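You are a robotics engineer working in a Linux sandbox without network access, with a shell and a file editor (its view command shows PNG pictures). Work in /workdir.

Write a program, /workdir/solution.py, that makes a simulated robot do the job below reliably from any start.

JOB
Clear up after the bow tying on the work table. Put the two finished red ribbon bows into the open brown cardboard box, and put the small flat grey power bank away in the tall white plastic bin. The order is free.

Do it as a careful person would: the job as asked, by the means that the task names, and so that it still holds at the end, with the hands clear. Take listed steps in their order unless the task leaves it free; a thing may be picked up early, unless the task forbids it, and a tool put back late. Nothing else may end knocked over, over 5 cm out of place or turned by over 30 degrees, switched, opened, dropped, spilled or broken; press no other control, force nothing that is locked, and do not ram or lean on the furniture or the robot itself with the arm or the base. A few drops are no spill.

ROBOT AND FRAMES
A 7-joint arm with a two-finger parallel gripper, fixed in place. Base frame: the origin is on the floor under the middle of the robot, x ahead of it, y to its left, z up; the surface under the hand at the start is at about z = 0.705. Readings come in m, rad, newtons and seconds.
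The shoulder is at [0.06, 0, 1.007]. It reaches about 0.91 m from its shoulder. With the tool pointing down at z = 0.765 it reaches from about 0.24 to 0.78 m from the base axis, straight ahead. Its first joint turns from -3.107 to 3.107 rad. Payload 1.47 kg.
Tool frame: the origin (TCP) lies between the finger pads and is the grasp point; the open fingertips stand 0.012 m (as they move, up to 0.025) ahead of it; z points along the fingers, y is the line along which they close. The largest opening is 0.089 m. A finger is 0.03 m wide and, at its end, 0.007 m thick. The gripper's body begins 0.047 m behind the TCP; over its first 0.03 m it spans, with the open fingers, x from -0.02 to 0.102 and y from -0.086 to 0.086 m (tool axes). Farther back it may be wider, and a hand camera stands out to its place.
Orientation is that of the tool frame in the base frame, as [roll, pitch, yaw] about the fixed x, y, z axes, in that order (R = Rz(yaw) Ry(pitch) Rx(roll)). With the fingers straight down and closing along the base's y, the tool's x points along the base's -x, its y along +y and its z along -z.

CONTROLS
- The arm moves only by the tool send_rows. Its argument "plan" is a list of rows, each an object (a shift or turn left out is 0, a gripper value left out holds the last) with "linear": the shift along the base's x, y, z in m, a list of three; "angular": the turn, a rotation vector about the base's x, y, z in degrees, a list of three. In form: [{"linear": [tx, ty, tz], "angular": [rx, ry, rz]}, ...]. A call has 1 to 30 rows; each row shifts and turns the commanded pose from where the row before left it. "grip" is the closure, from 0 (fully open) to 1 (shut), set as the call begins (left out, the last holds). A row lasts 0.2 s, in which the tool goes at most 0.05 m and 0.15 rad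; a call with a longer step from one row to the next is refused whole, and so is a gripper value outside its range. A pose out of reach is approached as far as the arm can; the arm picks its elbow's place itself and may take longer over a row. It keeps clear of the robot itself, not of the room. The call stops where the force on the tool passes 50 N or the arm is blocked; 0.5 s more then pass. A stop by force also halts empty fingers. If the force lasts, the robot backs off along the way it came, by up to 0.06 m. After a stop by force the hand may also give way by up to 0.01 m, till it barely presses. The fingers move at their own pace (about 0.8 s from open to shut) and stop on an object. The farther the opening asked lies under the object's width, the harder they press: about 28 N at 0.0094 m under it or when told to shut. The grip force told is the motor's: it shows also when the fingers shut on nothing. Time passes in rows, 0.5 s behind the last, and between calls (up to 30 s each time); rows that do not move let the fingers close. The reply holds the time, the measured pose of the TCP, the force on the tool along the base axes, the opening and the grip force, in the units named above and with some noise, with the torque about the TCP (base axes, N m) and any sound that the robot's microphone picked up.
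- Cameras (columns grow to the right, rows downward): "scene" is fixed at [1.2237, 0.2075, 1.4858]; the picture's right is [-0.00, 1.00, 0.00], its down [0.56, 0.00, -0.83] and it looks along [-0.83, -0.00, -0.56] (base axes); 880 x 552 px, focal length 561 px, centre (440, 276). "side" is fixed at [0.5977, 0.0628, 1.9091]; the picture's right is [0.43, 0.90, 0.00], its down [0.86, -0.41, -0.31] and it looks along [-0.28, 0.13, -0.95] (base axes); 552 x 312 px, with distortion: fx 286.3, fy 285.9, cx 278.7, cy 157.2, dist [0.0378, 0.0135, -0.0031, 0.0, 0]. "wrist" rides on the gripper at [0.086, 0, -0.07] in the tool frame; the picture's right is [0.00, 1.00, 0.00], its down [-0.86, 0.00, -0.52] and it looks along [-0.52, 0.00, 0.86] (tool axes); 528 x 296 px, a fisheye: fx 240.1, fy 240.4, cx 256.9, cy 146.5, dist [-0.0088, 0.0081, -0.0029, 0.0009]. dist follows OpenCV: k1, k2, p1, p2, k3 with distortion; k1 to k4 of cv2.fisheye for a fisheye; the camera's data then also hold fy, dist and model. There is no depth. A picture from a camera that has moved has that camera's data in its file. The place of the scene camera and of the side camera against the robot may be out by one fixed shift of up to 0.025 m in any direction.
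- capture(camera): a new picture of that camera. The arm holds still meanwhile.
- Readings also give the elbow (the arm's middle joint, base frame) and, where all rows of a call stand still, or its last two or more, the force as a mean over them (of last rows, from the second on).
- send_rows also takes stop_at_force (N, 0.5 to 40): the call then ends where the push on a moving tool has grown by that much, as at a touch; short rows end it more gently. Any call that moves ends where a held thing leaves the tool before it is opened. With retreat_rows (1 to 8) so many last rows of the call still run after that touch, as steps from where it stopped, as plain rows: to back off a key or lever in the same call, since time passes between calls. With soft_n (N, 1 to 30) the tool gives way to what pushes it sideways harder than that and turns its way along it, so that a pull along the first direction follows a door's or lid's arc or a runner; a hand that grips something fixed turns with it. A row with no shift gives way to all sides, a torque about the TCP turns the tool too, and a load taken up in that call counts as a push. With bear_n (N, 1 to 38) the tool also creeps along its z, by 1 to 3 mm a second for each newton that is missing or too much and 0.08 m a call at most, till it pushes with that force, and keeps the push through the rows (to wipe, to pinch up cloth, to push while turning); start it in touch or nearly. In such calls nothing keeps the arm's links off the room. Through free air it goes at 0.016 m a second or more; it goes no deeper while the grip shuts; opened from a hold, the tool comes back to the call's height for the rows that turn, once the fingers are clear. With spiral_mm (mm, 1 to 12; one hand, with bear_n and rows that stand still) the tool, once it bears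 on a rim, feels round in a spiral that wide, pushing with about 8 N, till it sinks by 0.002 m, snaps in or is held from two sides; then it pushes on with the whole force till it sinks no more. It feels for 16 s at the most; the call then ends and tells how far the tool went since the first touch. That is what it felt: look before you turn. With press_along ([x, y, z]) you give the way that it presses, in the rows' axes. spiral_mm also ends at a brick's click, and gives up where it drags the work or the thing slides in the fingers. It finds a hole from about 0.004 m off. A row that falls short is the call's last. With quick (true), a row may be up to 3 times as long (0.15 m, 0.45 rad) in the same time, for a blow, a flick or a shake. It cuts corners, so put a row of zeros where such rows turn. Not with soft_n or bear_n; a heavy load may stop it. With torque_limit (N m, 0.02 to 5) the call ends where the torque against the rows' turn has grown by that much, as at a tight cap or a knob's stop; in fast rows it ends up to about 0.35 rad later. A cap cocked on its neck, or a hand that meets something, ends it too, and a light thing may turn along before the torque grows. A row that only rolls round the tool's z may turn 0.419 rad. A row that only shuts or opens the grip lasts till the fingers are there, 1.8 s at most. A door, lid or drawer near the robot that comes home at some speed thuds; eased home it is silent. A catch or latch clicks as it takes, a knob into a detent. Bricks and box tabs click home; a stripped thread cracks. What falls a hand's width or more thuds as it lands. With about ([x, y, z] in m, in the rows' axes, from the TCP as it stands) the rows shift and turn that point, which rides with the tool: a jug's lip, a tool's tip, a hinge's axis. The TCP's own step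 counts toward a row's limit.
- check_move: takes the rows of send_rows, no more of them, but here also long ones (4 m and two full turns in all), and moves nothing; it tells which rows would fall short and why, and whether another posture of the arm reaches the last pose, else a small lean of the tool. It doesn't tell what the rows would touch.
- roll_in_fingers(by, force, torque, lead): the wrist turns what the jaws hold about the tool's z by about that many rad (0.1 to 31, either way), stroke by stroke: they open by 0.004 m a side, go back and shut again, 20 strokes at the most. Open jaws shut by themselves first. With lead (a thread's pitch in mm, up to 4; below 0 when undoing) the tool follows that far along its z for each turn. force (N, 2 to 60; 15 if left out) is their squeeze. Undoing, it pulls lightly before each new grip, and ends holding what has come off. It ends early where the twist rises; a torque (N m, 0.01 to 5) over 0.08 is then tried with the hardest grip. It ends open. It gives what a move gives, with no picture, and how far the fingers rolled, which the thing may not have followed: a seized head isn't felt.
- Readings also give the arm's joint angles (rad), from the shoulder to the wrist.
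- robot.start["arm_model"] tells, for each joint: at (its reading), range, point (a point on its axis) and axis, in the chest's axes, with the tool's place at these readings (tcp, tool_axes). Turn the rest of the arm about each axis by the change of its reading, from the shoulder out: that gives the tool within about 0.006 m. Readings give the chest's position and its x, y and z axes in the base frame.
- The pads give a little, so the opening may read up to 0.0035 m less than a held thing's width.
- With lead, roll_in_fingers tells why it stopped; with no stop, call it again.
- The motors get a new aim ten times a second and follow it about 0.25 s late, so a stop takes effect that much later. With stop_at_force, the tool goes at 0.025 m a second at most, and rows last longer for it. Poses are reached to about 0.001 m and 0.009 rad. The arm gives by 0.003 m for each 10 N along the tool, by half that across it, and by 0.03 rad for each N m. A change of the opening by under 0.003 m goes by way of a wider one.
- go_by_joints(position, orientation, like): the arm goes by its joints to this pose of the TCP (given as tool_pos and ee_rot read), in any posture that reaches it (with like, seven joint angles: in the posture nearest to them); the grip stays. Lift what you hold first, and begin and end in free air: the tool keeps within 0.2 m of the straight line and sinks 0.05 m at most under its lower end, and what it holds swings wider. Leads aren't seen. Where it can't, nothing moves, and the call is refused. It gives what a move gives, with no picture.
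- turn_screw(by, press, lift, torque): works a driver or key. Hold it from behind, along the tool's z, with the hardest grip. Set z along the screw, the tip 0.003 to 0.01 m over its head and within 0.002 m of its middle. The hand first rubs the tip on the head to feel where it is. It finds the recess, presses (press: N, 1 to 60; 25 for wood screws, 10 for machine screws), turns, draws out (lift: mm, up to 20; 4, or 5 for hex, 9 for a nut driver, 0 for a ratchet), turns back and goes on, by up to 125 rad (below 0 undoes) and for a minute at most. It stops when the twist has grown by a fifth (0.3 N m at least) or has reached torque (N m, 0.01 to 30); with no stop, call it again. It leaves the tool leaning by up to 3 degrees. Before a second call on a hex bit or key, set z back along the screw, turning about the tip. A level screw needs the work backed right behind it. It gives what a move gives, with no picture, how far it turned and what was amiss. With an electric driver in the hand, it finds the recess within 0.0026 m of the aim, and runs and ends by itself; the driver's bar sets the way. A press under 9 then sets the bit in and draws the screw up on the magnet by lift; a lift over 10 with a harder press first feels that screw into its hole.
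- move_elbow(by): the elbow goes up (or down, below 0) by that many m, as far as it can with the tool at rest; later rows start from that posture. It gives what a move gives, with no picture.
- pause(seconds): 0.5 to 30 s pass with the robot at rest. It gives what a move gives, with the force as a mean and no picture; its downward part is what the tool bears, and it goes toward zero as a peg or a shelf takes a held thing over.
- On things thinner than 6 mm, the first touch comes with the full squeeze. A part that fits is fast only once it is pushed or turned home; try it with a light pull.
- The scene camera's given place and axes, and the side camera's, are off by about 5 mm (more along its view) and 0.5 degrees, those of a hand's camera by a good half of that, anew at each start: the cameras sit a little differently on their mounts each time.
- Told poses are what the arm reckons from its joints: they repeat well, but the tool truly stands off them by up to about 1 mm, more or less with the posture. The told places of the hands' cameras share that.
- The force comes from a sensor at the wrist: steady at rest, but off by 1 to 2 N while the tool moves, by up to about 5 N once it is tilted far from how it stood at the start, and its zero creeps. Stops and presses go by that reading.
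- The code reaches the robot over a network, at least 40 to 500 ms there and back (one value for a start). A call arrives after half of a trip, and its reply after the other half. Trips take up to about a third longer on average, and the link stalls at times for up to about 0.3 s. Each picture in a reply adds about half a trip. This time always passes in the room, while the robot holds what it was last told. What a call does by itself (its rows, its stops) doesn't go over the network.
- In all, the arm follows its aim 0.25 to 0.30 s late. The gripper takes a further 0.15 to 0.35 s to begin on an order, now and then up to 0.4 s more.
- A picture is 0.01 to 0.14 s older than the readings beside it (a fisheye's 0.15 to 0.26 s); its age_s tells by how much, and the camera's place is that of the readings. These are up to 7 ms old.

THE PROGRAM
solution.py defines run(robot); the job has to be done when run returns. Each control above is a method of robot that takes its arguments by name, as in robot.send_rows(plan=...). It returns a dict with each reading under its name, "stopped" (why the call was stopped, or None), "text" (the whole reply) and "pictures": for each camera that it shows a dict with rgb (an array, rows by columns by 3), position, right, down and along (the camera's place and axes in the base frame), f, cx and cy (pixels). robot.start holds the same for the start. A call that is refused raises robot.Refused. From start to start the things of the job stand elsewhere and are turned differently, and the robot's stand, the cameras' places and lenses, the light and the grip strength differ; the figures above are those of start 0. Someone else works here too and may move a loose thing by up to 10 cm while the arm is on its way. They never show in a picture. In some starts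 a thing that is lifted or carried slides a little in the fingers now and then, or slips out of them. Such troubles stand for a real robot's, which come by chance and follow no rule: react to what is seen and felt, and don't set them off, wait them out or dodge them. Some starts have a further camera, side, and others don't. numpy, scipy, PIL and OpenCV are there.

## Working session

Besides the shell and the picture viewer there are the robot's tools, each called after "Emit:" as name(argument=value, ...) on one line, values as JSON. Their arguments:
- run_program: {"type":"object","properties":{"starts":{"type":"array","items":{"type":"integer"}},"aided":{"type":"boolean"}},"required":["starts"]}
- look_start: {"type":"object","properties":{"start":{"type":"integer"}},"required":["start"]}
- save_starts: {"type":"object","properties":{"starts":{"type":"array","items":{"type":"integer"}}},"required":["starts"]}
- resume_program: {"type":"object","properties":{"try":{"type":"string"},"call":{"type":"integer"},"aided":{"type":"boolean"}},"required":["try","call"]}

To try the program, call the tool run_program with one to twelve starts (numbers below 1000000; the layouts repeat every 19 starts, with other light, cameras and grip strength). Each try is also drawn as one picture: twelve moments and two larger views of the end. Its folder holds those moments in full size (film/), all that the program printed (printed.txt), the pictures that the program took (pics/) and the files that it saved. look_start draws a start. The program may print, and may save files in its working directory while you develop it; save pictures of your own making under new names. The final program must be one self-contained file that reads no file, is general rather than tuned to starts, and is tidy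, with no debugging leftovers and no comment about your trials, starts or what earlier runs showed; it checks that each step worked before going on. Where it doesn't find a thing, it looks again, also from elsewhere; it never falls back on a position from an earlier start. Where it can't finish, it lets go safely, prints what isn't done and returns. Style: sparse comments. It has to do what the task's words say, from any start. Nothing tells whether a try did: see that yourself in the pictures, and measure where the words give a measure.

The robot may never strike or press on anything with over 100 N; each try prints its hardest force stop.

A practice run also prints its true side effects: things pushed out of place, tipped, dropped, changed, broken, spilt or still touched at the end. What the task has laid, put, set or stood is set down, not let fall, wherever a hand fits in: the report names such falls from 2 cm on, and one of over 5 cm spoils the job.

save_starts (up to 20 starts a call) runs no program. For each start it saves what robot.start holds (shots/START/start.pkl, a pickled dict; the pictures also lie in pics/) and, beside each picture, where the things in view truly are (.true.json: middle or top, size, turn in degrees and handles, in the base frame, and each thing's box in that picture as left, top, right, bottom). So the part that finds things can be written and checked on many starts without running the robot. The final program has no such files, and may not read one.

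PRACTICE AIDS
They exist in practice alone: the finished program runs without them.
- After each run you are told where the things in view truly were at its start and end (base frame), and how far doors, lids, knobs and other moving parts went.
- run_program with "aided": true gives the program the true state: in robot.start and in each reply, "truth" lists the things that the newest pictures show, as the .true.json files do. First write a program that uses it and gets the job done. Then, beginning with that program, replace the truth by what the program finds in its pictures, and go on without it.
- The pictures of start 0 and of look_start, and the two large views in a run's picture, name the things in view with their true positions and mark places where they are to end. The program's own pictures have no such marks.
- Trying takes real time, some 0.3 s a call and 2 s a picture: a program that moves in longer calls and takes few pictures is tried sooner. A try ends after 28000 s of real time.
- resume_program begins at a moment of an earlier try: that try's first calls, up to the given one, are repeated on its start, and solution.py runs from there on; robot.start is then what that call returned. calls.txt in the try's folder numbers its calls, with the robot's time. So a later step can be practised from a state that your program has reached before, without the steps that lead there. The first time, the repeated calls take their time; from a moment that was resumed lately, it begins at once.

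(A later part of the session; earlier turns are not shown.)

```bash
cd /workdir && cat src/p1.py src/p2.py
```

```text
"""Puts the two ribbon bows into the cardboard box and the power bank into the tall bin.

The hand only fits into the bin when it holds the power bank by its thickness, so the bank is
first stood on end, taken again from above, and then lowered until it rests in the bin.

A tool pose is (x, y, z, heading, pitch): the heading is the direction of the tool's x axis,
and the pitch swings the fingers from straight down toward it. Angles are in degrees.
"""
import contextlib
import itertools
from collections import namedtuple

import cv2
import numpy as np
from scipy import ndimage
from scipy.spatial.transform import Rotation

TABLE = 0.705
FLOOR = TABLE + 0.004  # inside the tray, the box or the bin
CLUTTER = 0.05  # height assumed for whatever is not bare table
CRAMPED = 40.0  # the cost of a grip among clutter, made by feel
IMPOSSIBLE = 100.0  # a plan that costs this much is not carried out
UP = np.array([0.0, 0.0, 1.0])

SHOULDER = np.array([0.06, 0.0, 1.007])
UPPER_ARM, FOREARM, FOREARM_SKEW = 0.2977, 0.3511, np.radians(12.75)
WORK_AREA = SHOULDER + [0.4, 0, 0]
WRIST_BACK, WRIST_OFFSET = 0.247, 0.076
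FULL_OPENING = 0.0887

BANK_LENGTH, BANK_WIDTH, BANK_THICKNESS = 0.112, 0.056, 0.020
BOW_COUNT, BOW_AREA = 2, 0.005
LOOK_DOWN = 31.0  # the pitch at which the wrist camera looks straight down

# (azimuth, radius, height) of the tool; the later ones are for looking again
VIEWPOINTS = [(5, 0.38, 1.20), (58, 0.50, 1.18), (-35, 0.42, 1.20), (30, 0.58, 1.15),
              (85, 0.42, 1.20), (35, 0.30, 1.20)]
FIRST_VIEW_JOINTS = np.radians([5, -40, 0, 125, 0, 64, 0]).tolist()


class Retry(Exception):
    """A step did not work out; look again and start it anew."""


def unit(v):
    return v / (np.linalg.norm(v, axis=-1, keepdims=True) + 1e-12)


def wrap(angle, period=360.0):
    return (angle + period / 2) % period - period / 2


def spin(angle):
    a = np.radians(angle)
    c, s, o = np.cos(a), np.sin(a), np.zeros_like(a)
    return np.stack([np.stack([c, -s, o], -1), np.stack([s, c, o], -1),
                     np.stack([o, o, o + 1], -1)], -2)


def carry(points, origin, rotation):
    return origin[..., None, :] + points @ np.swapaxes(rotation, -1, -2)


def combinations(*values):
    return np.stack(np.meshgrid(*values, indexing="ij"), -1).reshape(-1, len(values)).astype(float)


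def polar(point):
    d = np.asarray(point)[..., :2] - SHOULDER[:2]
    return np.degrees(np.arctan2(d[..., 1], d[..., 0])), np.linalg.norm(d, axis=-1)


def from_polar(azimuth, radius):
    a = np.radians(azimuth)
    return SHOULDER[:2] + np.stack([radius * np.cos(a), radius * np.sin(a)], -1)


# ---------------------------------------------------------------- the arm's geometry

def tool_axes(pose):
    h, p = np.radians(pose[..., 3]), np.radians(pose[..., 4])
    x = np.stack([np.cos(h) * np.cos(p), np.sin(h) * np.cos(p), np.sin(p)], -1)
    z = np.stack([np.cos(h) * np.sin(p), np.sin(h) * np.sin(p), -np.cos(p)], -1)
    return np.stack([x, np.cross(z, x), z], -1)


def raised(pose, by):
    return pose + np.array([0, 0, by, 0, 0])


def unwound(pose):
    """The same pose, with the heading that lies within the last joint's range."""
    pose = np.array(pose, float)
    azimuth = polar(pose)[0]
    pose[..., 3] = azimuth + wrap(pose[..., 3] - azimuth)
    return pose


def fingertip(opening):
    return np.sqrt(0.055 ** 2 - (opening / 2 - 0.0088) ** 2) - 0.030


def knuckle(opening):
    return 0.0512 + 0.39 * opening


def hand_balls(opening):
    """Spheres (x, y, z, radius) in the tool frame: the fingers, and the rest of the hand."""
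    side, tip = opening / 2, fingertip(opening)
    fingers, body = [], []
    for s in (-1, 1):
        for x in (-0.011, 0.011):
            fingers += [(x, s * (side + 0.004), tip - 0.005, 0.005),
                        (x, s * (side + 0.008), -0.010, 0.008)]
        body += [(0, s * (knuckle(opening) - 0.007), -0.052 - 0.15 * opening, 0.008),
                 (0, s * (side + 0.018), -0.036, 0.012),
                 (0, s * 0.026, -0.070, 0.026), (0, s * 0.018, -0.110, 0.033),
                 (0, s * 0.010, -0.145, 0.037), (0, s * 0.042, -0.170, 0.012),
                 (-0.048, s * 0.011, -0.091, 0.009), (-0.048, s * 0.011, -0.124, 0.009)]
    body += [(0.090, 0, -0.089, 0.019), (0.060, 0, -0.118, 0.008)]
    body += [(0, 0, z, 0.039) for z in (-0.180, -0.205, -0.230, -0.255)]
    return np.array(fingers), np.array(body)


Posture = namedtuple("Posture", "balls radii stretch bend roll")


def posture(pose):
    """The elbow-up posture: spheres round wrist and forearm, and how strained it is."""
    axes = tool_axes(pose)
    ahead = axes[..., 2]
    back = pose[..., :3] - WRIST_BACK * ahead
    wrist = back - WRIST_OFFSET * unit((back - SHOULDER) * [1, 1, 0])
    for _ in range(8):
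        d = wrist - SHOULDER
        out, stretch = unit(d * [1, 1, 0]), np.linalg.norm(d, axis=-1)
        cosine = (FOREARM ** 2 + stretch ** 2 - UPPER_ARM ** 2) / (2 * FOREARM * stretch)
        slope = np.arcsin(d[..., 2] / stretch) - np.arccos(np.clip(cosine, -1, 1)) - FOREARM_SKEW
        fore = out * np.cos(slope)[..., None] + UP * np.sin(slope)[..., None]
        along = np.sum(fore * ahead, -1)
        offset = unit(fore - along[..., None] * ahead)
        wrist = 0.3 * wrist + 0.7 * (back - WRIST_OFFSET * offset)
    across = np.cross(offset, ahead)
    balls = [wrist + 0.04 * across, wrist - 0.04 * across, wrist + 0.04 * offset]
    balls += [wrist - k * fore for k in (0, 0.06, 0.12, 0.19, 0.27)]
    radii = np.array([0.04, 0.04, 0.04, 0.04, 0.042, 0.045, 0.05, 0.06])
    plain = polar(pose)[0] - pose[..., 3]
    roll = -np.degrees(np.arctan2(np.sum(offset * axes[..., 1], -1),
                                  np.sum(offset * axes[..., 0], -1)))
    return Posture(np.stack(balls, -2), radii, np.linalg.norm(wrist - SHOULDER, axis=-1),
                   np.degrees(np.arccos(np.clip(along, -1, 1))), plain + wrap(roll - plain))


def excess(value, limit, scale):
    return (np.maximum(value - limit, 0) / scale) ** 2


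def strain(pose):
    """0 for an easy pose, about 1 near a limit of the arm, and large beyond it."""
    p = posture(pose)
    return (excess(p.stretch, 0.625, 0.015) + IMPOSSIBLE * (p.stretch > 0.646)
            + excess(-p.stretch, -0.26, 0.04) + excess(-p.bend, -30, 25)
            + excess(np.abs(p.roll), 135, 15) + excess(np.abs(pose[..., 3] - polar(pose)[0]), 125, 15))


def between(a, b, t):
    """Poses from a to b, going round the arm's base rather than across it."""
    t = np.asarray(t)[:, None]
    poses = a + (b - a) * t
    ends = np.array([polar(a), polar(b)])
    poses[:, :2] = from_polar(*(ends[0] + (ends[1] - ends[0]) * t).T)
    return poses


def travel_lengths(poses):
    """Distance covered along the poses, a turn counting as the shift that takes as long."""
    d = np.diff(poses, axis=0)
    steps = np.maximum(np.linalg.norm(d[:, :3], axis=1), np.linalg.norm(d[:, 3:], axis=1) / 170)
    return np.r_[0, np.cumsum(steps)]


def densify(waypoints, step=0.01):
    poses = [waypoints[0][None]]
    for a, b in zip(waypoints, waypoints[1:]):
        length = travel_lengths(between(a, b, np.linspace(0, 1, 9)))[-1]
        poses.append(between(a, b, np.linspace(0, 1, int(length / step) + 2)[1:]))
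    return np.concatenate(poses)


# ---------------------------------------------------------------- seeing

def soft(x, scale):
    return 0.5 + 0.5 * np.tanh(x / scale)


# Colours are (log brightness, log red/green, log blue/green), the last two less the table's.
def teal(c):
    return soft(0.11 - c[..., 1], 0.04) * soft(0.16 - np.abs(c[..., 2]), 0.04)


def grey(c):
    return soft(0.125 - np.abs(c[..., 1] - 0.255), 0.04) * soft(0.14 - np.abs(c[..., 2]), 0.04)


def brown(c):
    return soft(c[..., 1] - 0.38, 0.06) * soft(-0.24 - c[..., 2], 0.08)


def red(c):
    return soft(c[..., 1] + 1.2 * np.minimum(c[..., 2], 0) - 0.5, 0.1)


def brown_edge(inner, outer):
    return np.maximum(brown(inner) * (1 - brown(outer)), 0.8 * teal(outer) * (1 - teal(inner)))


def grey_edge(inner, outer):
    contrast = np.sum(((inner - outer) * np.float32([0.35, 1, 1])) ** 2, axis=-1)
    # side faces take on some of the table's colour
    tinted = teal(inner) * soft(inner[..., 1] - outer[..., 1] - 0.02, 0.03)
    return np.minimum(grey(inner) + tinted, 1) * (1 - red(outer)) * contrast / (contrast + 0.08 ** 2)


def bin_edge(inner, outer):
    contrast = np.linalg.norm((inner - outer) * np.float32([0.5, 1, 1]), axis=-1)
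    return grey(inner) * contrast / (contrast + 0.05)


def dark_edge(inner, outer):
    return np.tanh(np.maximum(outer[..., 0] - inner[..., 0], 0))


def log_colours(rgb):
    log = np.log(cv2.GaussianBlur(rgb.astype(np.float32), (0, 0), 0.9) + 5)
    return np.dstack([log.mean(2), log[..., 0] - log[..., 1], log[..., 2] - log[..., 1]])


def table_tint(rgb):
    c = log_colours(rgb).reshape(-1, 3)
    c = c[c[:, 0] > np.median(c[:, 0])]
    c = c[c[:, 1] < np.percentile(c[:, 1], 5) + 0.07]
    return np.median(c, 0) * np.float32([0, 1, 1])


class View:
    """A picture of the wrist camera, with the hand and what it holds masked out."""

    def __init__(self, camera, tint, hidden):
        self.camera, self.tint, self.hidden = camera, tint, hidden
        self.position = np.asarray(camera["position"], float)
        self.axes = np.array([camera["right"], camera["down"], camera["along"]], float).T
        colours = log_colours(camera["rgb"]) - tint
        rows, columns = np.indices(colours.shape[:2])
        blind = np.hypot(columns - camera["cx"], rows - camera["cy"]) > 1.08 * camera["f"]
        blind = blind.astype(np.uint8)
        for points in hidden:
            cv2.fillConvexPoly(blind, cv2.convexHull(self.project(points).astype(np.int32)), 1)
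        blind = cv2.dilate(blind, np.ones((9, 9), np.uint8))
        self.data = np.dstack([colours, 1 - blind]).astype(np.float32)

    def without(self, thing):
        """The same picture, with what a thing covers masked out too."""
        a, b = thing.shape.corners[:, None], thing.shape.corners[None]
        points = np.concatenate([(a + (b - a) * t).reshape(-1, 3) for t in (0, 0.25, 0.5)])
        points = carry(points, thing.centre, spin(thing.yaw))
        points = points[(points - self.position) @ self.axes[:, 2] > 0]
        return View(self.camera, self.tint, [*self.hidden, points]) if len(points) else self

    def project(self, points):
        camera, k = self.camera, self.camera["dist"]
        p = ((points - self.position) @ self.axes).astype(np.float32)
        r = np.hypot(p[..., 0], p[..., 1]) + 1e-9
        t = np.minimum(np.arctan2(r, p[..., 2]), 1.5)
        t2 = t * t
        scale = t * (1 + t2 * (k[0] + t2 * (k[1] + t2 * (k[2] + t2 * k[3])))) / r
        return np.stack([camera["cx"] - 0.5 + camera["f"] * scale * p[..., 0],
                         camera["cy"] - 0.5 + camera["fy"] * scale * p[..., 1]], -1)

    def sample(self, points):
        """Colours at a two-dimensional array of points, and whether each is in view."""
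        values = cv2.remap(self.data, self.project(points).astype(np.float32), None,
                           cv2.INTER_LINEAR)
        return values[..., :3], values[..., 3] > 0.99


def hand_outlines(opening):
    """Point sets in the tool frame whose hulls cover the hand as its camera sees it."""
    side, tip = opening / 2, fingertip(opening)
    parts = [[(side, tip), (side + 0.007, tip), (side + 0.014, tip - 0.02),
              (side + 0.016, -0.035), (side - 0.001, -0.035)],
             [(side - 0.003, -0.024), (side + 0.02, -0.022), (knuckle(opening), -0.055),
              (knuckle(opening), -0.075), (0.010, -0.06)]]
    hulls = [np.array([(x, s * y, z) for x in (-0.016, 0.016) for y, z in part])
             for s in (-1, 1) for part in parts]
    return hulls + [combinations([0.02], np.linspace(-0.05, 0.05, 5), [-0.047, -0.09])]


def plane(centre, half_x, half_y, step, yaw=0.0):
    xs, ys = (np.arange(-round(h / step), round(h / step) + 1) * step for h in (half_x, half_y))
    points = combinations(xs, ys, [0]) @ spin(yaw).T + centre
    return points.reshape(len(xs), len(ys), 3)


def colour_map(views, colour, points, unseen=0.0):
    total, count = 0.0, 0
    for view in views:
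        values, seen = view.sample(points)
        total, count = total + colour(values) * seen, count + seen
    return np.where(count > 0, total / np.maximum(count, 1), unseen).astype(np.float32)


class Shape:
    """An upright, possibly tapered block, with sample points along its edges."""

    def __init__(self, top, foot, height, colour=grey, edge=grey_edge, least_score=0.55,
                 corner=0.0, fillet=0.0, lip=0.0, hollow=False):
        self.top, self.foot, self.height = np.array(top) / 2, np.array(foot) / 2, height
        self.colour, self.edge, self.least_score = colour, edge, least_score
        self.corner, self.lip, self.hollow = corner, lip, hollow
        self.corners = np.concatenate([combinations([-x, x], [-y, y], [z]) for (x, y), z in
                                       ((self.top, height / 2), (self.foot, -height / 2))])
        self.inside = combinations(np.linspace(-0.7, 0.7, 5) * self.top[0],
                                   np.linspace(-0.5, 0.5, 3) * self.top[1], [height / 2])
        edges = []
        for quarter in range(4):
            out, along, _ = spin(90.0 * quarter).round().T
            i, j = quarter % 2, 1 - quarter % 2
            wall = unit(out - UP * (self.top[i] - self.foot[i]) / height)
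            rings = [(self.top, 1, bool(lip)), (self.foot, -1, False)]
            if lip:
                rings.append((self.top - lip, 1, True))
            for half, sign, always in rings:
                middle = out * (half[i] - fillet) + sign * UP * (height / 2 - fillet)
                reach = along * (half[j] - corner)
                edges.append((middle - reach, middle + reach, wall, sign * UP, fillet, always))
            foot, top = (np.r_[(out + along)[:2] * (half - corner), z] for half, z in
                         ((self.foot, fillet - height / 2), (self.top - lip, height / 2 - fillet)))
            edges.append((foot, top, wall, along, corner, False))
        samples = []
        for a, b, face, other, radius, always in edges:
            length = np.linalg.norm(b - a)
            count = int(np.clip(length / max(self.top.max(), height / 2) * 5, 2, 10))
            samples += [(a + (b - a) * (k + 0.5) / count, unit(b - a), face, other, radius,
                         always, length / count) for k in range(count)]
        (self.points, self.tangents, self.faces, self.other_faces, self.radii, self.always,
         self.lengths) = map(np.array, zip(*samples))


BOX = Shape((0.22, 0.15), (0.22, 0.15), 0.08, brown, brown_edge, 0.5, hollow=True)
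BIN = Shape((0.299, 0.185), (0.259, 0.142), 0.27, grey, bin_edge, 0.43, corner=0.025,
            lip=0.0095, hollow=True)
FLAT, ON_EDGE, ON_END = (
    Shape(size[:2], size[:2], size[2], corner=0.005, fillet=0.004)
    for size in ((BANK_LENGTH, BANK_WIDTH, BANK_THICKNESS),
                 (BANK_LENGTH, BANK_THICKNESS, BANK_WIDTH),
                 (BANK_WIDTH, BANK_THICKNESS, BANK_LENGTH)))
SEEN_FROM_AFAR = {FLAT: 0.64, ON_EDGE: 0.61, ON_END: 0.48}  # scores that make a likely bank
FINGER = Shape((0.03, 0.007), (0.03, 0.007), 0.04, lambda c: np.ones(c.shape[:-1]), dark_edge)

Thing = namedtuple("Thing", "shape centre yaw score")


def match(views, shape, centres, rotations, probe, pixels=1.5, power=1.0):
    """How well the shape's outline fits the views, for each of many poses (0 to 1).

    Colours are compared a probe's length inside and outside of the outline. A low power makes
    a gap in the outline count more.
    """
    edge_sum = edge_seen = edge_all = fill_sum = fill_seen = 0.0
    for view in views:
        eye = np.einsum("ni,nij->nj", view.position - centres, rotations)
        ray = eye[:, None] - shape.points
        distance = np.linalg.norm(ray, axis=-1, keepdims=True)
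        outline = ((np.sum(ray * shape.faces, -1) > 0) ^ (np.sum(ray * shape.other_faces, -1) > 0))
        normal = np.cross(shape.tangents, ray / distance)
        weight = (outline | shape.always) * shape.lengths * np.linalg.norm(normal, axis=-1)
        outward = np.where(shape.always[:, None], shape.faces, shape.faces + shape.other_faces)
        normal = unit(normal * np.sign(np.sum(normal * outward, -1, keepdims=True)))
        points = shape.points + normal * shape.radii[:, None]
        reach = normal * np.maximum(probe, pixels * distance / view.camera["f"])
        inner, inner_seen = view.sample(carry(points - reach, centres, rotations))
        outer, outer_seen = view.sample(carry(points + reach, centres, rotations))
        seen = weight * (inner_seen & outer_seen)
        edge_sum += np.sum(seen * shape.edge(inner, outer) ** power, 1)
        edge_seen, edge_all = edge_seen + seen.sum(1), np.maximum(edge_all, weight.sum(1))
        values, seen = view.sample(carry(shape.inside, centres, rotations))
        fill_sum, fill_seen = fill_sum + np.sum(shape.colour(values) * seen, 1), fill_seen + seen.sum(1)
    fill = (fill_sum + 0.5) / (fill_seen + 0.5)
    in_view = np.minimum(edge_seen / (0.6 * edge_all + 1e-9), 1)
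    return fill * in_view * (edge_sum / (edge_seen + 1e-9)) ** (1 / power)


def climb(score, start, scales, probes):
    """Pattern search for the best score, with ever finer probes and steps."""
    best = np.array(start, float)
    offsets = combinations(*[[0, -1, 1]] * len(best))
    for probe in probes:
        step = 0.6 * probe * np.array(scales)
        for _ in range(8):
            trials = best + offsets * step
            scores = score(trials, probe)
            index = np.argmax(scores - 2e-3 * np.abs(offsets).sum(1))
            best = trials[index]
            if index == 0:
                break
    return best


def mount_error(shots):
    """How far off the camera sees the open fingers, in the tool frame: its mounting error."""
    def score(errors, probe):
        total = 0.0
        for (view, position, axes), side in itertools.product(shots, (-1, 1)):
            centres = carry(errors + [0, side * (FULL_OPENING / 2 + 0.0035), -0.009], position, axes)
            total += match([view], FINGER, centres, np.tile(axes, (len(errors), 1, 1)), probe, 1.0)
        return total

    return np.clip(climb(score, np.zeros(3), np.ones(3), (0.006, 0.003, 0.0015, 0.0006)), -0.012, 0.012)


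def refine(views, thing, coarsest=0.006):
    shape, z = thing.shape, thing.centre[2]

    def score(p, probe):
        return match(views, shape, np.c_[p[:, :2], np.full(len(p), z)], spin(p[:, 2]), probe)

    probes = [p for p in (0.012, 0.006, 0.003, 0.0015, 0.0008) if p <= coarsest]
    best = climb(score, [*thing.centre[:2], thing.yaw], [1, 1, np.degrees(1 / shape.top[0])], probes)
    centre = np.r_[best[:2], z]
    value = match(views, shape, centre[None], spin(best[2:]), 0.003, pixels=2.8, power=0.3)
    return Thing(shape, centre, best[2], float(value[0]))


def best_of(things):
    return max(things, key=lambda thing: thing.score, default=None)


def polish(views, thing):
    """Refines from several nearby starts, since an edge and its neighbour are easily confused."""
    thing = refine(views, thing, 0.012)
    offsets = combinations([-0.007, 0, 0.007], [-0.007, 0, 0.007], [0]) @ spin(thing.yaw).T
    return best_of(refine(views, thing._replace(centre=thing.centre + d), 0.003) for d in offsets)


def search(views, shape, middle, half, allowed, support=TABLE):
    """The best fitting places of a shape within a square, best first."""
    step = min(0.018, shape.top[1] * 0.45 + 0.002)
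    centres = plane(np.r_[middle[:2], support + shape.height / 2], half, half, step)
    likely = colour_map(views, shape.colour, centres + UP * shape.height / 2, unseen=0.6) > 0.4
    seen = sum(view.sample(centres)[1] for view in views) > 0
    centres = centres[likely & seen & allowed(centres)]
    turns = np.arange(0, 180, min(15, np.degrees(1.3 * step / shape.top[0])))
    if len(centres) == 0:
        return []
    scores = np.array([match(views, shape, centres, spin(np.full(len(centres), yaw)), 0.75 * step)
                       for yaw in turns])
    best, yaws, found = scores.max(0), turns[scores.argmax(0)], []
    while len(found) < 8 and best.max() > 0.1:
        k = best.argmax()
        found.append(refine(views, Thing(shape, centres[k], yaws[k], 0.0), 0.75 * step))
        best[np.linalg.norm(centres - centres[k], axis=1) < 1.9 * step] = 0
    return sorted(found, key=lambda thing: -thing.score)


def shift(a, b):
    """How far a thing has moved between two sightings, at its ends."""
    arm = 0.04 if a.shape is None else a.shape.top[0]
    return np.linalg.norm(a.centre - b.centre) + arm * abs(np.radians(wrap(a.yaw - b.yaw, 180)))


def local(thing, points):
    return (points - thing.centre) @ spin(thing.yaw)


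def covers(thing, points, margin=0.0):
    return np.all(np.abs(local(thing, points)[..., :2]) < thing.shape.top + margin, axis=-1)


def bow_pattern(yaw, step):
    """Weights for a bow whose loops lie along yaw and whose tails lie to the left of that."""
    u, v, _ = np.moveaxis(plane(np.zeros(3), 0.058, 0.058, step) @ spin(yaw), -1, 0)
    r, u = np.hypot(u, v), np.abs(u)
    loops = soft(0.038 - u, 0.004) * np.exp(-(v / 0.006) ** 2)
    beside = (u > 0.019) * (u < 0.052) * np.exp(-((np.abs(v) - 0.016) / 0.004) ** 2)
    beyond = np.exp(-((u - 0.050) / 0.004) ** 2) * (np.abs(v) < 0.016)
    tails = (r > 0.012) * (r < 0.055) * (v > u)
    parts = ((loops, 1.0), (beside, -0.7), (beyond, -0.3), (tails, 0.6))
    return sum(weight * part / part.sum() for part, weight in parts).astype(np.float32)


def bows_near(views, middle, half, step, height=FLOOR + 0.009):
    """Bows within a square, best first; a bow's centre is its knot."""
    points = plane(np.r_[middle[:2], height], half + 0.06, half + 0.06, step)
    redness = colour_map(views, red, points)
    turns = np.arange(0, 360, 4.0)
    scores = np.array([cv2.filter2D(redness, -1, bow_pattern(yaw, step),
                                    borderType=cv2.BORDER_CONSTANT) for yaw in turns])
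    best, yaws, found = scores.max(0), turns[scores.argmax(0)], []
    best[np.abs(points[..., :2] - middle[:2]).max(-1) > half] = 0
    while best.max() > 0.7:
        k = np.unravel_index(best.argmax(), best.shape)
        found.append(Thing(None, points[k], yaws[k], float(best[k])))
        best[np.linalg.norm(points - points[k], axis=-1) < 0.065] = 0
    return found


class Ground:
    """The table as seen from above: where it is, and how far each spot is from any clutter."""

    STEP = 0.004

    def __init__(self, views):
        self.views = views
        self.points = plane(np.r_[SHOULDER[0] + 0.45, SHOULDER[1], TABLE], 0.55, 1.0, self.STEP)
        bare = np.max([colour_map([view], teal, self.points) for view in views], 0) > 0.5
        self.bare = ndimage.binary_opening(ndimage.binary_closing(bare), iterations=2)
        self.table = np.zeros(bare.shape, np.uint8)
        labels, _ = ndimage.label(self.bare)
        sizes = np.bincount(labels.ravel())
        cells = np.argwhere(self.bare & (sizes[labels] > 300))[:, ::-1].astype(np.int32)
        if len(cells):
            cv2.fillConvexPoly(self.table, cv2.convexHull(cells), 1)
        self.inland = ndimage.distance_transform_edt(self.table) * self.STEP
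        # there is free air just beyond the table's edge
        self.bare |= (ndimage.distance_transform_edt(1 - self.table) * self.STEP < 0.055) & (self.inland < 0.012)
        self.room = ndimage.distance_transform_edt(self.bare) * self.STEP

    def at(self, layer, points):
        index = np.round((points[..., :2] - self.points[0, 0, :2]) / self.STEP).astype(int)
        index = np.clip(index, 0, np.array(layer.shape) - 1)
        return layer[index[..., 0], index[..., 1]]

    def on_table(self, points):
        return (self.at(self.inland, points) > 0.008) & (polar(points)[1] < 0.92)

    def leave_out(self, thing):
        self.bare |= covers(thing, self.points, 0.02)
        self.room = ndimage.distance_transform_edt(self.bare) * self.STEP

    def bows(self, box):
        """The bows that lie outside the box."""
        points = self.points + UP * 0.013
        mask = ndimage.binary_closing(colour_map(self.views, red, points) > 0.4, iterations=2)
        labels, count = ndimage.label(mask, np.ones((3, 3)))
        found = []
        for label in range(1, count + 1):
            blob = points[labels == label]
            middle = (blob.min(0) + blob.max(0)) / 2
            # the bundle of loose ribbon is far larger than two bows
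            if 0.25 < len(blob) * self.STEP ** 2 / BOW_AREA < 4 and self.on_table(middle):
                found += bows_near(self.views, middle, np.ptp(blob, axis=0).max() / 2, 0.002)
        bows = []
        for bow in sorted(found, key=lambda b: -b.score):
            if all(np.linalg.norm(bow.centre - other.centre) > 0.06 for other in bows):
                bows.append(bow)
        return [bow for bow in bows if not (box and covers(box, bow.centre))]


def red_in_box(views, box):
    """Ribbon on each half of the box's floor, in bows."""
    points = plane(np.r_[box.centre[:2], FLOOR + 0.012], *(BOX.top - 0.002), 0.002, box.yaw)
    redness = np.max([colour_map([view], red, points) for view in views], 0) > 0.4
    return np.array([half.sum() for half in np.array_split(redness, 2)]) * 0.002 ** 2 / BOW_AREA


def table_in_box(view, box):
    """The share of the box's opening through which a close view shows something else."""
    opening = plane(box.centre + UP * BOX.height / 2, *(BOX.top - 0.014), 0.004, box.yaw)
    colours, seen = view.sample(opening)
    if not seen.any():
        return 1.0
    colours = colours[seen]
    bright = colours[:, 0] > np.percentile(colours[:, 0], 30) + 0.3
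    return np.mean(bright & (brown(colours) + red(colours) < 0.4))


def correlation(a, b):
    if a.size < 200:
        return 0.0
    return float(unit(a.ravel() - a.mean()) @ unit(b.ravel() - b.mean()))


def sag(before, after, bank, lift):
    """How far the standing bank has slid down in the fingers between two views, a lift apart."""
    top = plane(bank.centre + UP * BANK_LENGTH / 2, *(ON_END.top + [0.004, -0.001]), 0.001, bank.yaw)
    light = before.sample(top)[0][..., 0]
    return max(np.arange(0, 0.04, 0.001), key=lambda slide: correlation(
        light, after.sample(top + UP * (lift - slide))[0][..., 0]))


class BinFloor:
    """What lies in the bin, mapped in the bin's own frame."""

    STEP, HALF = 0.002, np.array([0.124, 0.066])

    def __init__(self, view, bin_):
        colours, seen = view.sample(plane(np.r_[bin_.centre[:2], FLOOR + 0.004], *self.HALF,
                                          self.STEP, bin_.yaw))
        light = colours[..., 0]
        self.seen = ndimage.binary_erosion(seen, iterations=3)
        self.light = light - np.median(light[seen] if seen.any() else light)
        self.lines = np.minimum(ndimage.grey_closing(light, 9) - light, 0.35)
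        self.marks = ndimage.gaussian_filter(np.maximum(self.lines, 0.35 * (self.light < -0.6)), 1.5)

    def toll_at(self, spots):
        """The cost of standing the bank on these spots, for being near bulky or thin things."""
        footprint = np.round(np.array([BANK_WIDTH, BANK_THICKNESS]) / self.STEP).astype(int) - 1
        bulky, toll = ndimage.binary_opening(self.light < -0.6, iterations=4), 0.0
        for mask, margin, weight in ((bulky, 0.012, 60), (self.lines > 0.18, 0.006, 5)):
            free = ndimage.distance_transform_edt(~mask) * self.STEP if mask.any() else mask + 1.0
            toll = toll + weight * excess(-ndimage.minimum_filter(free, footprint), -margin, margin)
        return toll[tuple(np.round((spots + self.HALF) / self.STEP).astype(int).T)]

    def find(self, view, bin_, along, across):
        """The place of the bin, among these shifts, at which the view shows the same contents."""
        places = []
        for offset in combinations(along, across, [0]) @ spin(bin_.yaw).T:
            place = bin_._replace(centre=bin_.centre + offset)
            other = BinFloor(view, place)
            places.append(place._replace(
                score=correlation(self.marks[other.seen], other.marks[other.seen])))
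        return best_of(place for place in places if place.score > 0.75)

    def change(self, other):
        """The area that looks different in the other map, whichever way round that was made."""
        areas = []
        for light in (other.light, other.light[::-1, ::-1]):
            low, high = ndimage.minimum_filter(light, 7), ndimage.maximum_filter(light, 7)
            differs = (self.light > high + 0.06) | (self.light < low - 0.06)
            areas.append(differs.sum() * self.STEP ** 2)
        return min(areas)
```

```bash
cd /workdir && cat src/p3.py src/p4.py
```

```text
# ---------------------------------------------------------------- moving

class Arm:
    """The robot, and the pose and opening last asked of it."""

    def __init__(self, robot):
        self.robot, self.reply = robot, robot.start
        self.opening = FULL_OPENING
        self.load = self.lost = None
        self.sync()

    def measured(self):
        axes = Rotation.from_euler("xyz", self.reply["ee_rot"]).as_matrix()
        return np.array(self.reply["tool_pos"], float), axes

    def sync(self):
        position, self.axes = self.measured()
        joints = np.degrees(self.reply["joint angles"])
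        near = joints[0] + joints[2] - joints[6]
        heading = near + wrap(np.degrees(np.arctan2(self.axes[0, 1], -self.axes[1, 1])) - near)
        self.pose = np.r_[position, heading, np.degrees(np.arcsin(self.axes[2, 0]))]

    def send(self, poses, **options):
        """One row to each pose. False if the arm did not get to the last."""
        for first in range(0, len(poses), 30):
            rows = []
            for pose in poses[first:first + 30]:
                axes = tool_axes(pose)
                turn = Rotation.from_matrix(axes @ self.axes.T).as_rotvec(degrees=True)
                rows.append({"linear": (pose[:3] - self.pose[:3]).tolist(), "angular": turn.tolist()})
                self.pose, self.axes = pose, axes
            self.reply = self.robot.send_rows(plan=rows, **options)
            position, axes = self.measured()
            astray = (np.linalg.norm(position - self.pose[:3]) > 0.012
                      or Rotation.from_matrix(axes @ self.axes.T).magnitude() > 0.07)
            if self.reply["stopped"] or astray or any(k.startswith("out of reach") for k in self.reply):
                self.sync()
                return False
        return True

    def follow(self, waypoints, step=0.04, **options):
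        poses = densify([self.pose, *waypoints], 0.002)
        covered = travel_lengths(poses)
        count = int(np.ceil(covered[-1] / step + 1e-6))
        steps = np.ones(count) if step < 0.012 else np.r_[0.3, 0.7, np.ones(count - 1), 0.6, 0.25, 0]
        marks = np.cumsum(steps) / steps.sum() * covered[-1]
        return self.send(np.stack([np.interp(marks, covered, c) for c in poses.T], -1), **options)

    def check_load(self):
        if self.load and not self.holding():
            self.load, self.lost = None, self.load
            raise Retry("it slipped out of the fingers")

    def move(self, *waypoints, **options):
        arrived = self.follow(waypoints, **options)
        self.check_load()
        if not arrived:
            raise Retry(self.reply["stopped"] or "a pose was out of reach")

    def feel(self, waypoints, step=0.005, force=4):
        """Moves slowly. False if something was touched on the way."""
        arrived = self.follow(waypoints, step, stop_at_force=force)
        self.check_load()
        return arrived

    def touch_down(self, pose, lead):
        """Lowers the load from above the pose. True once it is felt to rest."""
        return not (self.feel([raised(pose, lead)]) and self.feel([raised(pose, -0.025)], 0.0015, 2.5))

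    def reset_posture(self, joints):
        """The elbow wanders round over many moves; this brings it back, with the tool in place."""
        if abs(self.reply["joint angles"][0] - joints[0]) > 0.3:
            with contextlib.suppress(self.robot.Refused):
                self.reply = self.robot.go_by_joints(position=list(self.reply["tool_pos"]),
                                                     orientation=list(self.reply["ee_rot"]), like=joints)
                self.sync()

    def grip(self, opening):
        self.opening = opening
        self.reply = self.robot.send_rows(plan=[{}], grip=float(1 - opening / FULL_OPENING))
        self.sync()

    def rest_at(self, z):
        """Goes to a height close by, and tells the upward force on the tool there."""
        self.send([raised(self.pose, z - self.pose[2])] * 5)
        return self.reply["force"][2]

    def holding(self):
        return self.load is not None and self.reply["width"] > self.opening + 0.0008


def distance_to(thing, points):
    """Distance from points to a block, or to the walls of a hollow one."""
    shape, p = thing.shape, local(thing, points)
    level = np.clip(p[..., 2:] / shape.height + 0.5, 0, 1)
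    q = np.abs(p[..., :2]) - (shape.foot + (shape.top - shape.lip - shape.foot) * level) + shape.corner
    side = np.linalg.norm(np.maximum(q, 0), axis=-1) + np.minimum(q.max(-1), 0) - shape.corner
    if shape.hollow:
        side = np.maximum(-side, side - shape.lip)
    above = p[..., 2] - shape.height / 2
    return np.hypot(np.maximum(side, 0), np.maximum(above, 0)) + np.minimum(np.maximum(side, above), 0)


def gaps(poses, opening, load, things, ground=None):
    """How far the arm and its load are from each thing, from the clutter and from the table."""
    fingers, body = hand_balls(opening)
    tips = fingers if load is None else np.concatenate([fingers, load.balls])
    balls, arm = np.concatenate([tips, body]), posture(poses)
    points = np.concatenate([carry(balls[:, :3], poses[..., :3], tool_axes(poses)), arm.balls], -2)
    radii = np.r_[balls[:, 3], arm.radii]
    height = points[..., 2] - TABLE
    distances = [distance_to(thing, points) - radii for thing in things if thing]
    distances.append((height - radii)[..., len(tips):])
    if ground:
        distances.append(np.maximum(ground.at(ground.room, points), height - CLUTTER) - radii)
    return np.array([d.min(-1) for d in distances])


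def discomfort(poses, lifts, wanted, *situation):
    """A cost for lacking the wanted clearance, or ease, at poses and straight above them."""
    costs = []
    for lift in lifts:
        room = gaps(raised(poses, lift), *situation)
        costs.append(np.sum(8 * excess(-room, -wanted, wanted) + IMPOSSIBLE * (room < 0.004), 0)
                     + strain(raised(poses, lift)))
    return np.max(costs, 0)


def at_height(pose, z):
    """The pose raised to z, drawn in toward the base as far as the arm's reach demands."""
    azimuth, radius = polar(pose)
    options = np.tile(pose, (12, 1))
    options[:, :2] = from_polar(azimuth, radius - 0.02 * np.arange(12))
    options[:, 2] = max(z, pose[2])
    return options[np.argmax(posture(options).stretch < 0.63)]


def route(start, goal, clearance, risk):
    """The cheapest clear way: direct, or up, across and down."""
    ways = [[goal]]
    for z in np.arange(min(start[2], goal[2]) + 0.03, 1.24, 0.035):
        down = at_height(goal, z)
        ways.append([down, goal])
        for up in (at_height(start, z), at_height(np.r_[start[:3], goal[3:]], z)):
            ways += [[up, down, goal], [up, goal]]
    least = np.minimum(clearance(np.array([start, goal])).min(1), 0.012)[:, None] - 0.003
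    costs = []
    for way in ways:
        poses = densify([start, *way])
        room = clearance(poses)
        toll = 1 + excess(-room, -0.04, 0.01).sum(0) + 3 * strain(poses) + risk(poses)
        costs.append(np.sum(toll[1:] * np.diff(travel_lengths(poses))) + 1e3 * np.any(room < least))
    if min(costs) > 1e3:
        raise Retry("there is no clear way")
    return ways[np.argmin(costs)]


# ---------------------------------------------------------------- planning

# turn and along are relative to the thing's long axis and centre; height is that of the tool
Grip = namedtuple("Grip", "turn pitch along height opening")
Load = namedtuple("Load", "balls corners centre")

HELD_BOW = Load(np.array([[0, 0, 0.03, 0.06]]),
                combinations([-0.043, 0.043], [-0.008, 0.008], [0.01, 0.03]), None)
KNOT_WIDTH = 0.016
# the tool's height over the support at which the fingertips reach the knot but not the tails' roots
KNOT_GRIP = 0.0298

# (pitch when the lying bank is taken, swing that stands it on end or 0 for only carrying it)
SWINGS = [(45, -90), (35, -90), (25, -90), (-35, 90), (-25, 90), (0, 0), (12, 0), (-12, 0), (25, 0)]
# for the standing bank: from the deepest grip to the one that reaches farthest
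TOP_GRIPS = [Grip(turn, *grip, 0.05)
             for grip in ((12, -0.003, 0.808), (18, -0.008, 0.814), (22, -0.014, 0.820))
             for turn in (0, 180)]


def grip_pose(thing, grip):
    heading = thing.yaw + grip.turn
    place = thing.centre[:2] + grip.along * spin(heading)[:2, 0]
    return unwound(np.r_[place, grip.height, heading, grip.pitch])


def held_bank(bank, pose):
    """The bank in the frame of the tool that grips it at this pose."""
    axes = tool_axes(pose)
    centre, rotation = (bank.centre - pose[:3]) @ axes, axes.T @ spin(bank.yaw)
    half = np.r_[bank.shape.top, bank.shape.height / 2] - 0.01
    balls = carry(combinations(*(np.linspace(-h, h, int(h / 0.011) + 1) for h in half)),
                  centre, rotation)
    return Load(np.c_[balls, np.full(len(balls), 0.012)],
                carry(bank.shape.corners, centre, rotation), centre)


def poses_placing(point, places, headings, pitches):
    """Tool poses that bring a point of the tool frame to the places."""
    poses = np.c_[places, headings, pitches]
    poses[:, :3] -= tool_axes(poses) @ point
    return unwound(poses)


def plan_close_looks(place, things):
    """Two poses side by side, from which the camera looks down on a place."""
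    heading, height = combinations(np.arange(-180, 180, 20), [0.93, 0.99, 1.05]).T
    pairs = unwound([np.c_[(place + spin(heading) @ [-0.06, aside, 0])[:, :2], height, heading,
                           0 * heading + LOOK_DOWN] for aside in (-0.05, 0.05)])
    costs = discomfort(pairs, (0,), 0.04, FULL_OPENING, None, things).sum(0)
    return pairs[:, np.argmin(costs + 10 * height + np.abs(wrap(heading - polar(place)[0])) / 90)]


def plan_bow_grip(bow, support, things):
    grips = [Grip(turn, 0, 0, support + KNOT_GRIP + 0.0015, 0.04) for turn in (0, 180)]
    poses = np.array([grip_pose(bow, grip) for grip in grips])
    costs = discomfort(poses, (0, 0.07), 0.02, 0.04, None, things)
    costs += np.abs(poses[:, 3] - polar(poses)[0]) / 180
    if costs.min() > IMPOSSIBLE:
        raise Retry("a bow lies where the hand can't get at it")
    return grips[costs.argmin()]


def plan_bow_release(box, end, tails, heading):
    """Poses for laying a bow in one end of the box: over it, at its rim, and at its floor.

    The last stretch leads away from the hanging tails, so that they come to lie flat.
    """
    place = box.centre + 0.052 * end * spin(box.yaw)[:, 0]
    poses = unwound(np.array([[*place[:2], FLOOR, box.yaw + turn, 0] for turn in (0, 180)]))
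    pose = poses[np.argmin(strain(raised(poses, 0.05)) + np.abs(poses[:, 3] - heading) / 180)]
    aside = np.r_[tails * spin(pose[3])[:, 1], 0, 0]
    return [raised(pose + by * aside, lift) for by, lift in ((0.018, 0.2), (0.018, 0.1), (-0.008, 0.043))]


def lying_grip(shape, turn, pitch, swing):
    """A grip across the lying bank, toward the end that the swing brings to the top."""
    width, tilt = 2 * shape.top[1], np.radians(abs(pitch))
    tips = TABLE + max(0.001, shape.height - 0.04)
    height = tips + fingertip(width) * np.cos(tilt) + 0.015 * np.sin(tilt)
    return Grip(turn, pitch, 0.025 * np.sign(swing), height, width + 0.024)


def ease_of_taking(spots, yaws, grips, things):
    """The cost of the best of these grips, for the bank at each spot and yaw."""
    costs = []
    for grip in grips:
        places = spots + grip.along * spin(yaws + grip.turn)[:, :, 0]
        poses = np.c_[places[:, :2], 0 * yaws + grip.height, yaws + grip.turn, 0 * yaws + grip.pitch]
        costs.append(discomfort(unwound(poses), (0, 0.09), 0.05, grip.opening, None, things))
    return np.min(costs, 0)


def free_spots(bank, ground):
    spots = plane(np.r_[bank.centre[:2], 0], 0.39, 0.39, 0.03).reshape(-1, 3)
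    free = np.minimum(ground.at(ground.room, spots), ground.at(ground.inland, spots) - 0.04)
    costs = 4 * excess(-free, -0.07, 0.03) + 5 * np.linalg.norm(spots[:, :2] - bank.centre[:2], axis=1)
    chosen = [k for k in np.argsort(costs)[:90] if free[k] > 0.03]
    if not chosen:
        raise Retry("there is no free spot on the table")
    return spots[chosen], costs[chosen]


def lying_grips(bank, things, ground):
    """Each grip on the lying bank, with its swing, its pose and its cost."""
    for (pitch, swing), turn in itertools.product(SWINGS, (0, 180)):
        grip = lying_grip(bank.shape, turn, pitch, swing)
        pose = grip_pose(bank, grip)
        strict, by_feel = (discomfort(pose, (0, 0.04, 0.08), 0.03, grip.opening, None, things, clutter)
                           for clutter in (ground, None))
        yield grip, swing, pose, min(strict, by_feel + CRAMPED)


def plan_drag(bank, things, ground):
    """Where to start and end sliding the lying bank into the open; None if there is no clear way."""
    outline = plane(bank.centre, *bank.shape.top, 0.007, bank.yaw).reshape(-1, 3)
    pulls = 0.07 * spin(np.arange(0, 360, 15))[:, :, 0]
    swept = outline + pulls[:, None, None] * np.linspace(0.2, 1, 5)[:, None, None]
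    room = np.min([ground.at(ground.room, swept), ground.at(ground.inland, swept),
                   *(distance_to(thing, swept) for thing in things if thing)], 0).min(-1)
    k = np.argmax(room.mean(1) - (room.min(1) < 0.004))
    heading, pitch = combinations(np.arange(-180, 180, 15), [0, -15, 15, -30, 30]).T
    top = np.tile(bank.centre + UP * bank.shape.height / 2, (len(pitch), 1))
    top[:, 2] += 0.015 * np.abs(np.sin(np.radians(pitch)))
    ends = np.array([poses_placing(UP * fingertip(0), top + pull, heading, pitch)
                     for pull in (0, pulls[k])])
    costs = discomfort(ends, (0, 0.07), 0.03, 0, None, things).max(0) + (pitch / 15) ** 2
    return ends[:, costs.argmin()] if room[k].min() >= 0.004 and costs.min() < IMPOSSIBLE else None


def plan_stand_up(bank, things, ground, tried):
    """A grip on the lying bank, the pose for setting it down, and how it will then be.

    It is stood on end if there is room for that, or else laid where there will be.
    """
    spots, spot_costs = free_spots(bank, ground)
    index, headings = combinations(range(len(spots)), np.arange(-180, 180, 15)).T
    spots, spot_costs = spots[index.astype(int)], spot_costs[index.astype(int)]
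    standing_yaws = headings + (90 if bank.shape is FLAT else 0)
    stood = ease_of_taking(spots, standing_yaws, TOP_GRIPS[:2], things)
    laid = 6 + ease_of_taking(spots, headings, [lying_grip(bank.shape, turn, *SWINGS[1])
                                                for turn in (0, 180)], things)
    least, plan = IMPOSSIBLE, None
    for grip, swing, pose, cost in lying_grips(bank, things, ground):
        shape, yaws, later = (ON_END, standing_yaws, stood) if swing else (bank.shape, headings, laid)
        costs = (cost + spot_costs + later + ((grip.pitch + swing / 2) / 20) ** 2
                 + 2 * tried.count(grip) ** 2)
        if costs.min() >= least:
            continue
        load, places = held_bank(bank, pose), spots + UP * (TABLE + shape.height / 2)
        poses = poses_placing(load.centre, places, headings, 0 * headings + grip.pitch + swing)
        costs += np.abs(poses[:, 3] - pose[3]) / 180
        costs += discomfort(poses, (0, 0.08), 0.04, grip.opening, load, things, ground)
        k = costs.argmin()
        if costs[k] < least:
            least, plan = costs[k], (grip, poses[k], Thing(shape, places[k], yaws[k], 1.0))
    if plan is None:
        raise Retry("there is no room to take the power bank")
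    return plan


def plan_landing(bin_, floor, load, pitch):
    """The pose at which the bank stands in the bin, its cost, and how far short it ends."""
    options = combinations(np.arange(-0.09, 0.091, 0.005), np.arange(-0.008, 0.009, 0.004),
                           [0, 180], [-5, 0, 5, 10], [0, 0.015, 0.04])
    _, _, turn, lean, short = options.T
    feet = bin_.centre + options[:, :2] @ spin(bin_.yaw)[:, :2].T
    feet[:, 2] = FLOOR + short + BANK_WIDTH / 2 * np.abs(np.sin(np.radians(lean)))
    foot = load.centre - BANK_LENGTH / 2 * tool_axes(np.array([0, 0, 0, 0, pitch]))[2]
    poses = poses_placing(foot, feet, bin_.yaw + turn, pitch + lean)
    costs = (floor.toll_at(options[:, :2]) + (lean / 7) ** 2 + 800 * short
             + discomfort(poses, (0, 0.05), 0.018, 0.03, load, [bin_]))
    k = costs.argmin()
    return poses[k], costs[k], short[k]


def plan_top_grip(bank, things, bin_, floor, tried):
    """The grip on the standing bank with which it is best set down in the bin."""
    options = []
    for grip in TOP_GRIPS:
        pose = grip_pose(bank, grip)
        landing, cost, _ = plan_landing(bin_, floor, held_bank(bank, pose), grip.pitch)
        cost += discomfort(pose, (0, 0.1), 0.04, grip.opening, None, things)
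        cost += 0.5 * tried.count(grip) ** 2
        options.append((cost + 150 * (grip.height - 0.808) + abs(pose[3] - landing[3]) / 180, grip))
    cost, grip = min(options)
    if cost > IMPOSSIBLE:
        raise Retry("the power bank can't be taken and set down in the bin")
    return grip


def plan_descent(bin_, landing, load):
    """The clearest way from above the bin's rim to just above the landing, level by level."""
    ahead = spin(landing[3])[:, 0]
    shifts, leans = np.arange(-18, 9) * 0.01, np.arange(-4, 9) * 5.0
    lifts = np.arange(0.05, BIN.height + 0.07, 0.02)
    lift, along, lean = combinations(lifts, shifts, leans).T
    poses = landing + np.c_[along[:, None] * ahead[:2], lift, 0 * lean, lean]
    poses = poses.reshape(len(lifts), len(shifts), len(leans), 5)
    costs = discomfort(poses, (0,), 0.03, 0.03, load, [bin_])
    costs[0] += 1e4 * (np.abs(shifts)[:, None] + np.abs(leans) > 0)
    # the way begins where the camera sees the rim well
    costs[-1] += (((poses[-1, ..., :3] - bin_.centre) @ ahead + 0.045) / 0.03) ** 2
    costs[-1] += ((poses[-1, ..., 4] - LOOK_DOWN) / 10) ** 2
    effort = 0.1 * np.abs(combinations([-1, 0, 1], [-1, 0, 1])).sum(1).reshape(3, 3)
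    for k in range(1, len(lifts)):
        costs[k] += ndimage.grey_erosion(costs[k - 1], structure=-effort, mode="constant", cval=1e9)
    i, j = np.unravel_index(costs[-1].argmin(), costs[-1].shape)
    way = [poses[-1, i, j]]
    for k in range(len(lifts) - 2, -1, -1):
        window = np.pad(costs[k], 1, constant_values=1e9)[i:i + 3, j:j + 3] + effort
        i, j = np.array([i, j]) + np.unravel_index(window.argmin(), (3, 3)) - 1
        way.append(poses[k, i, j])
    if discomfort(np.array(way), (0,), 0.01, 0.03, load, [bin_]).max() > IMPOSSIBLE:
        raise Retry("the hand doesn't fit into the bin")
    return way
```

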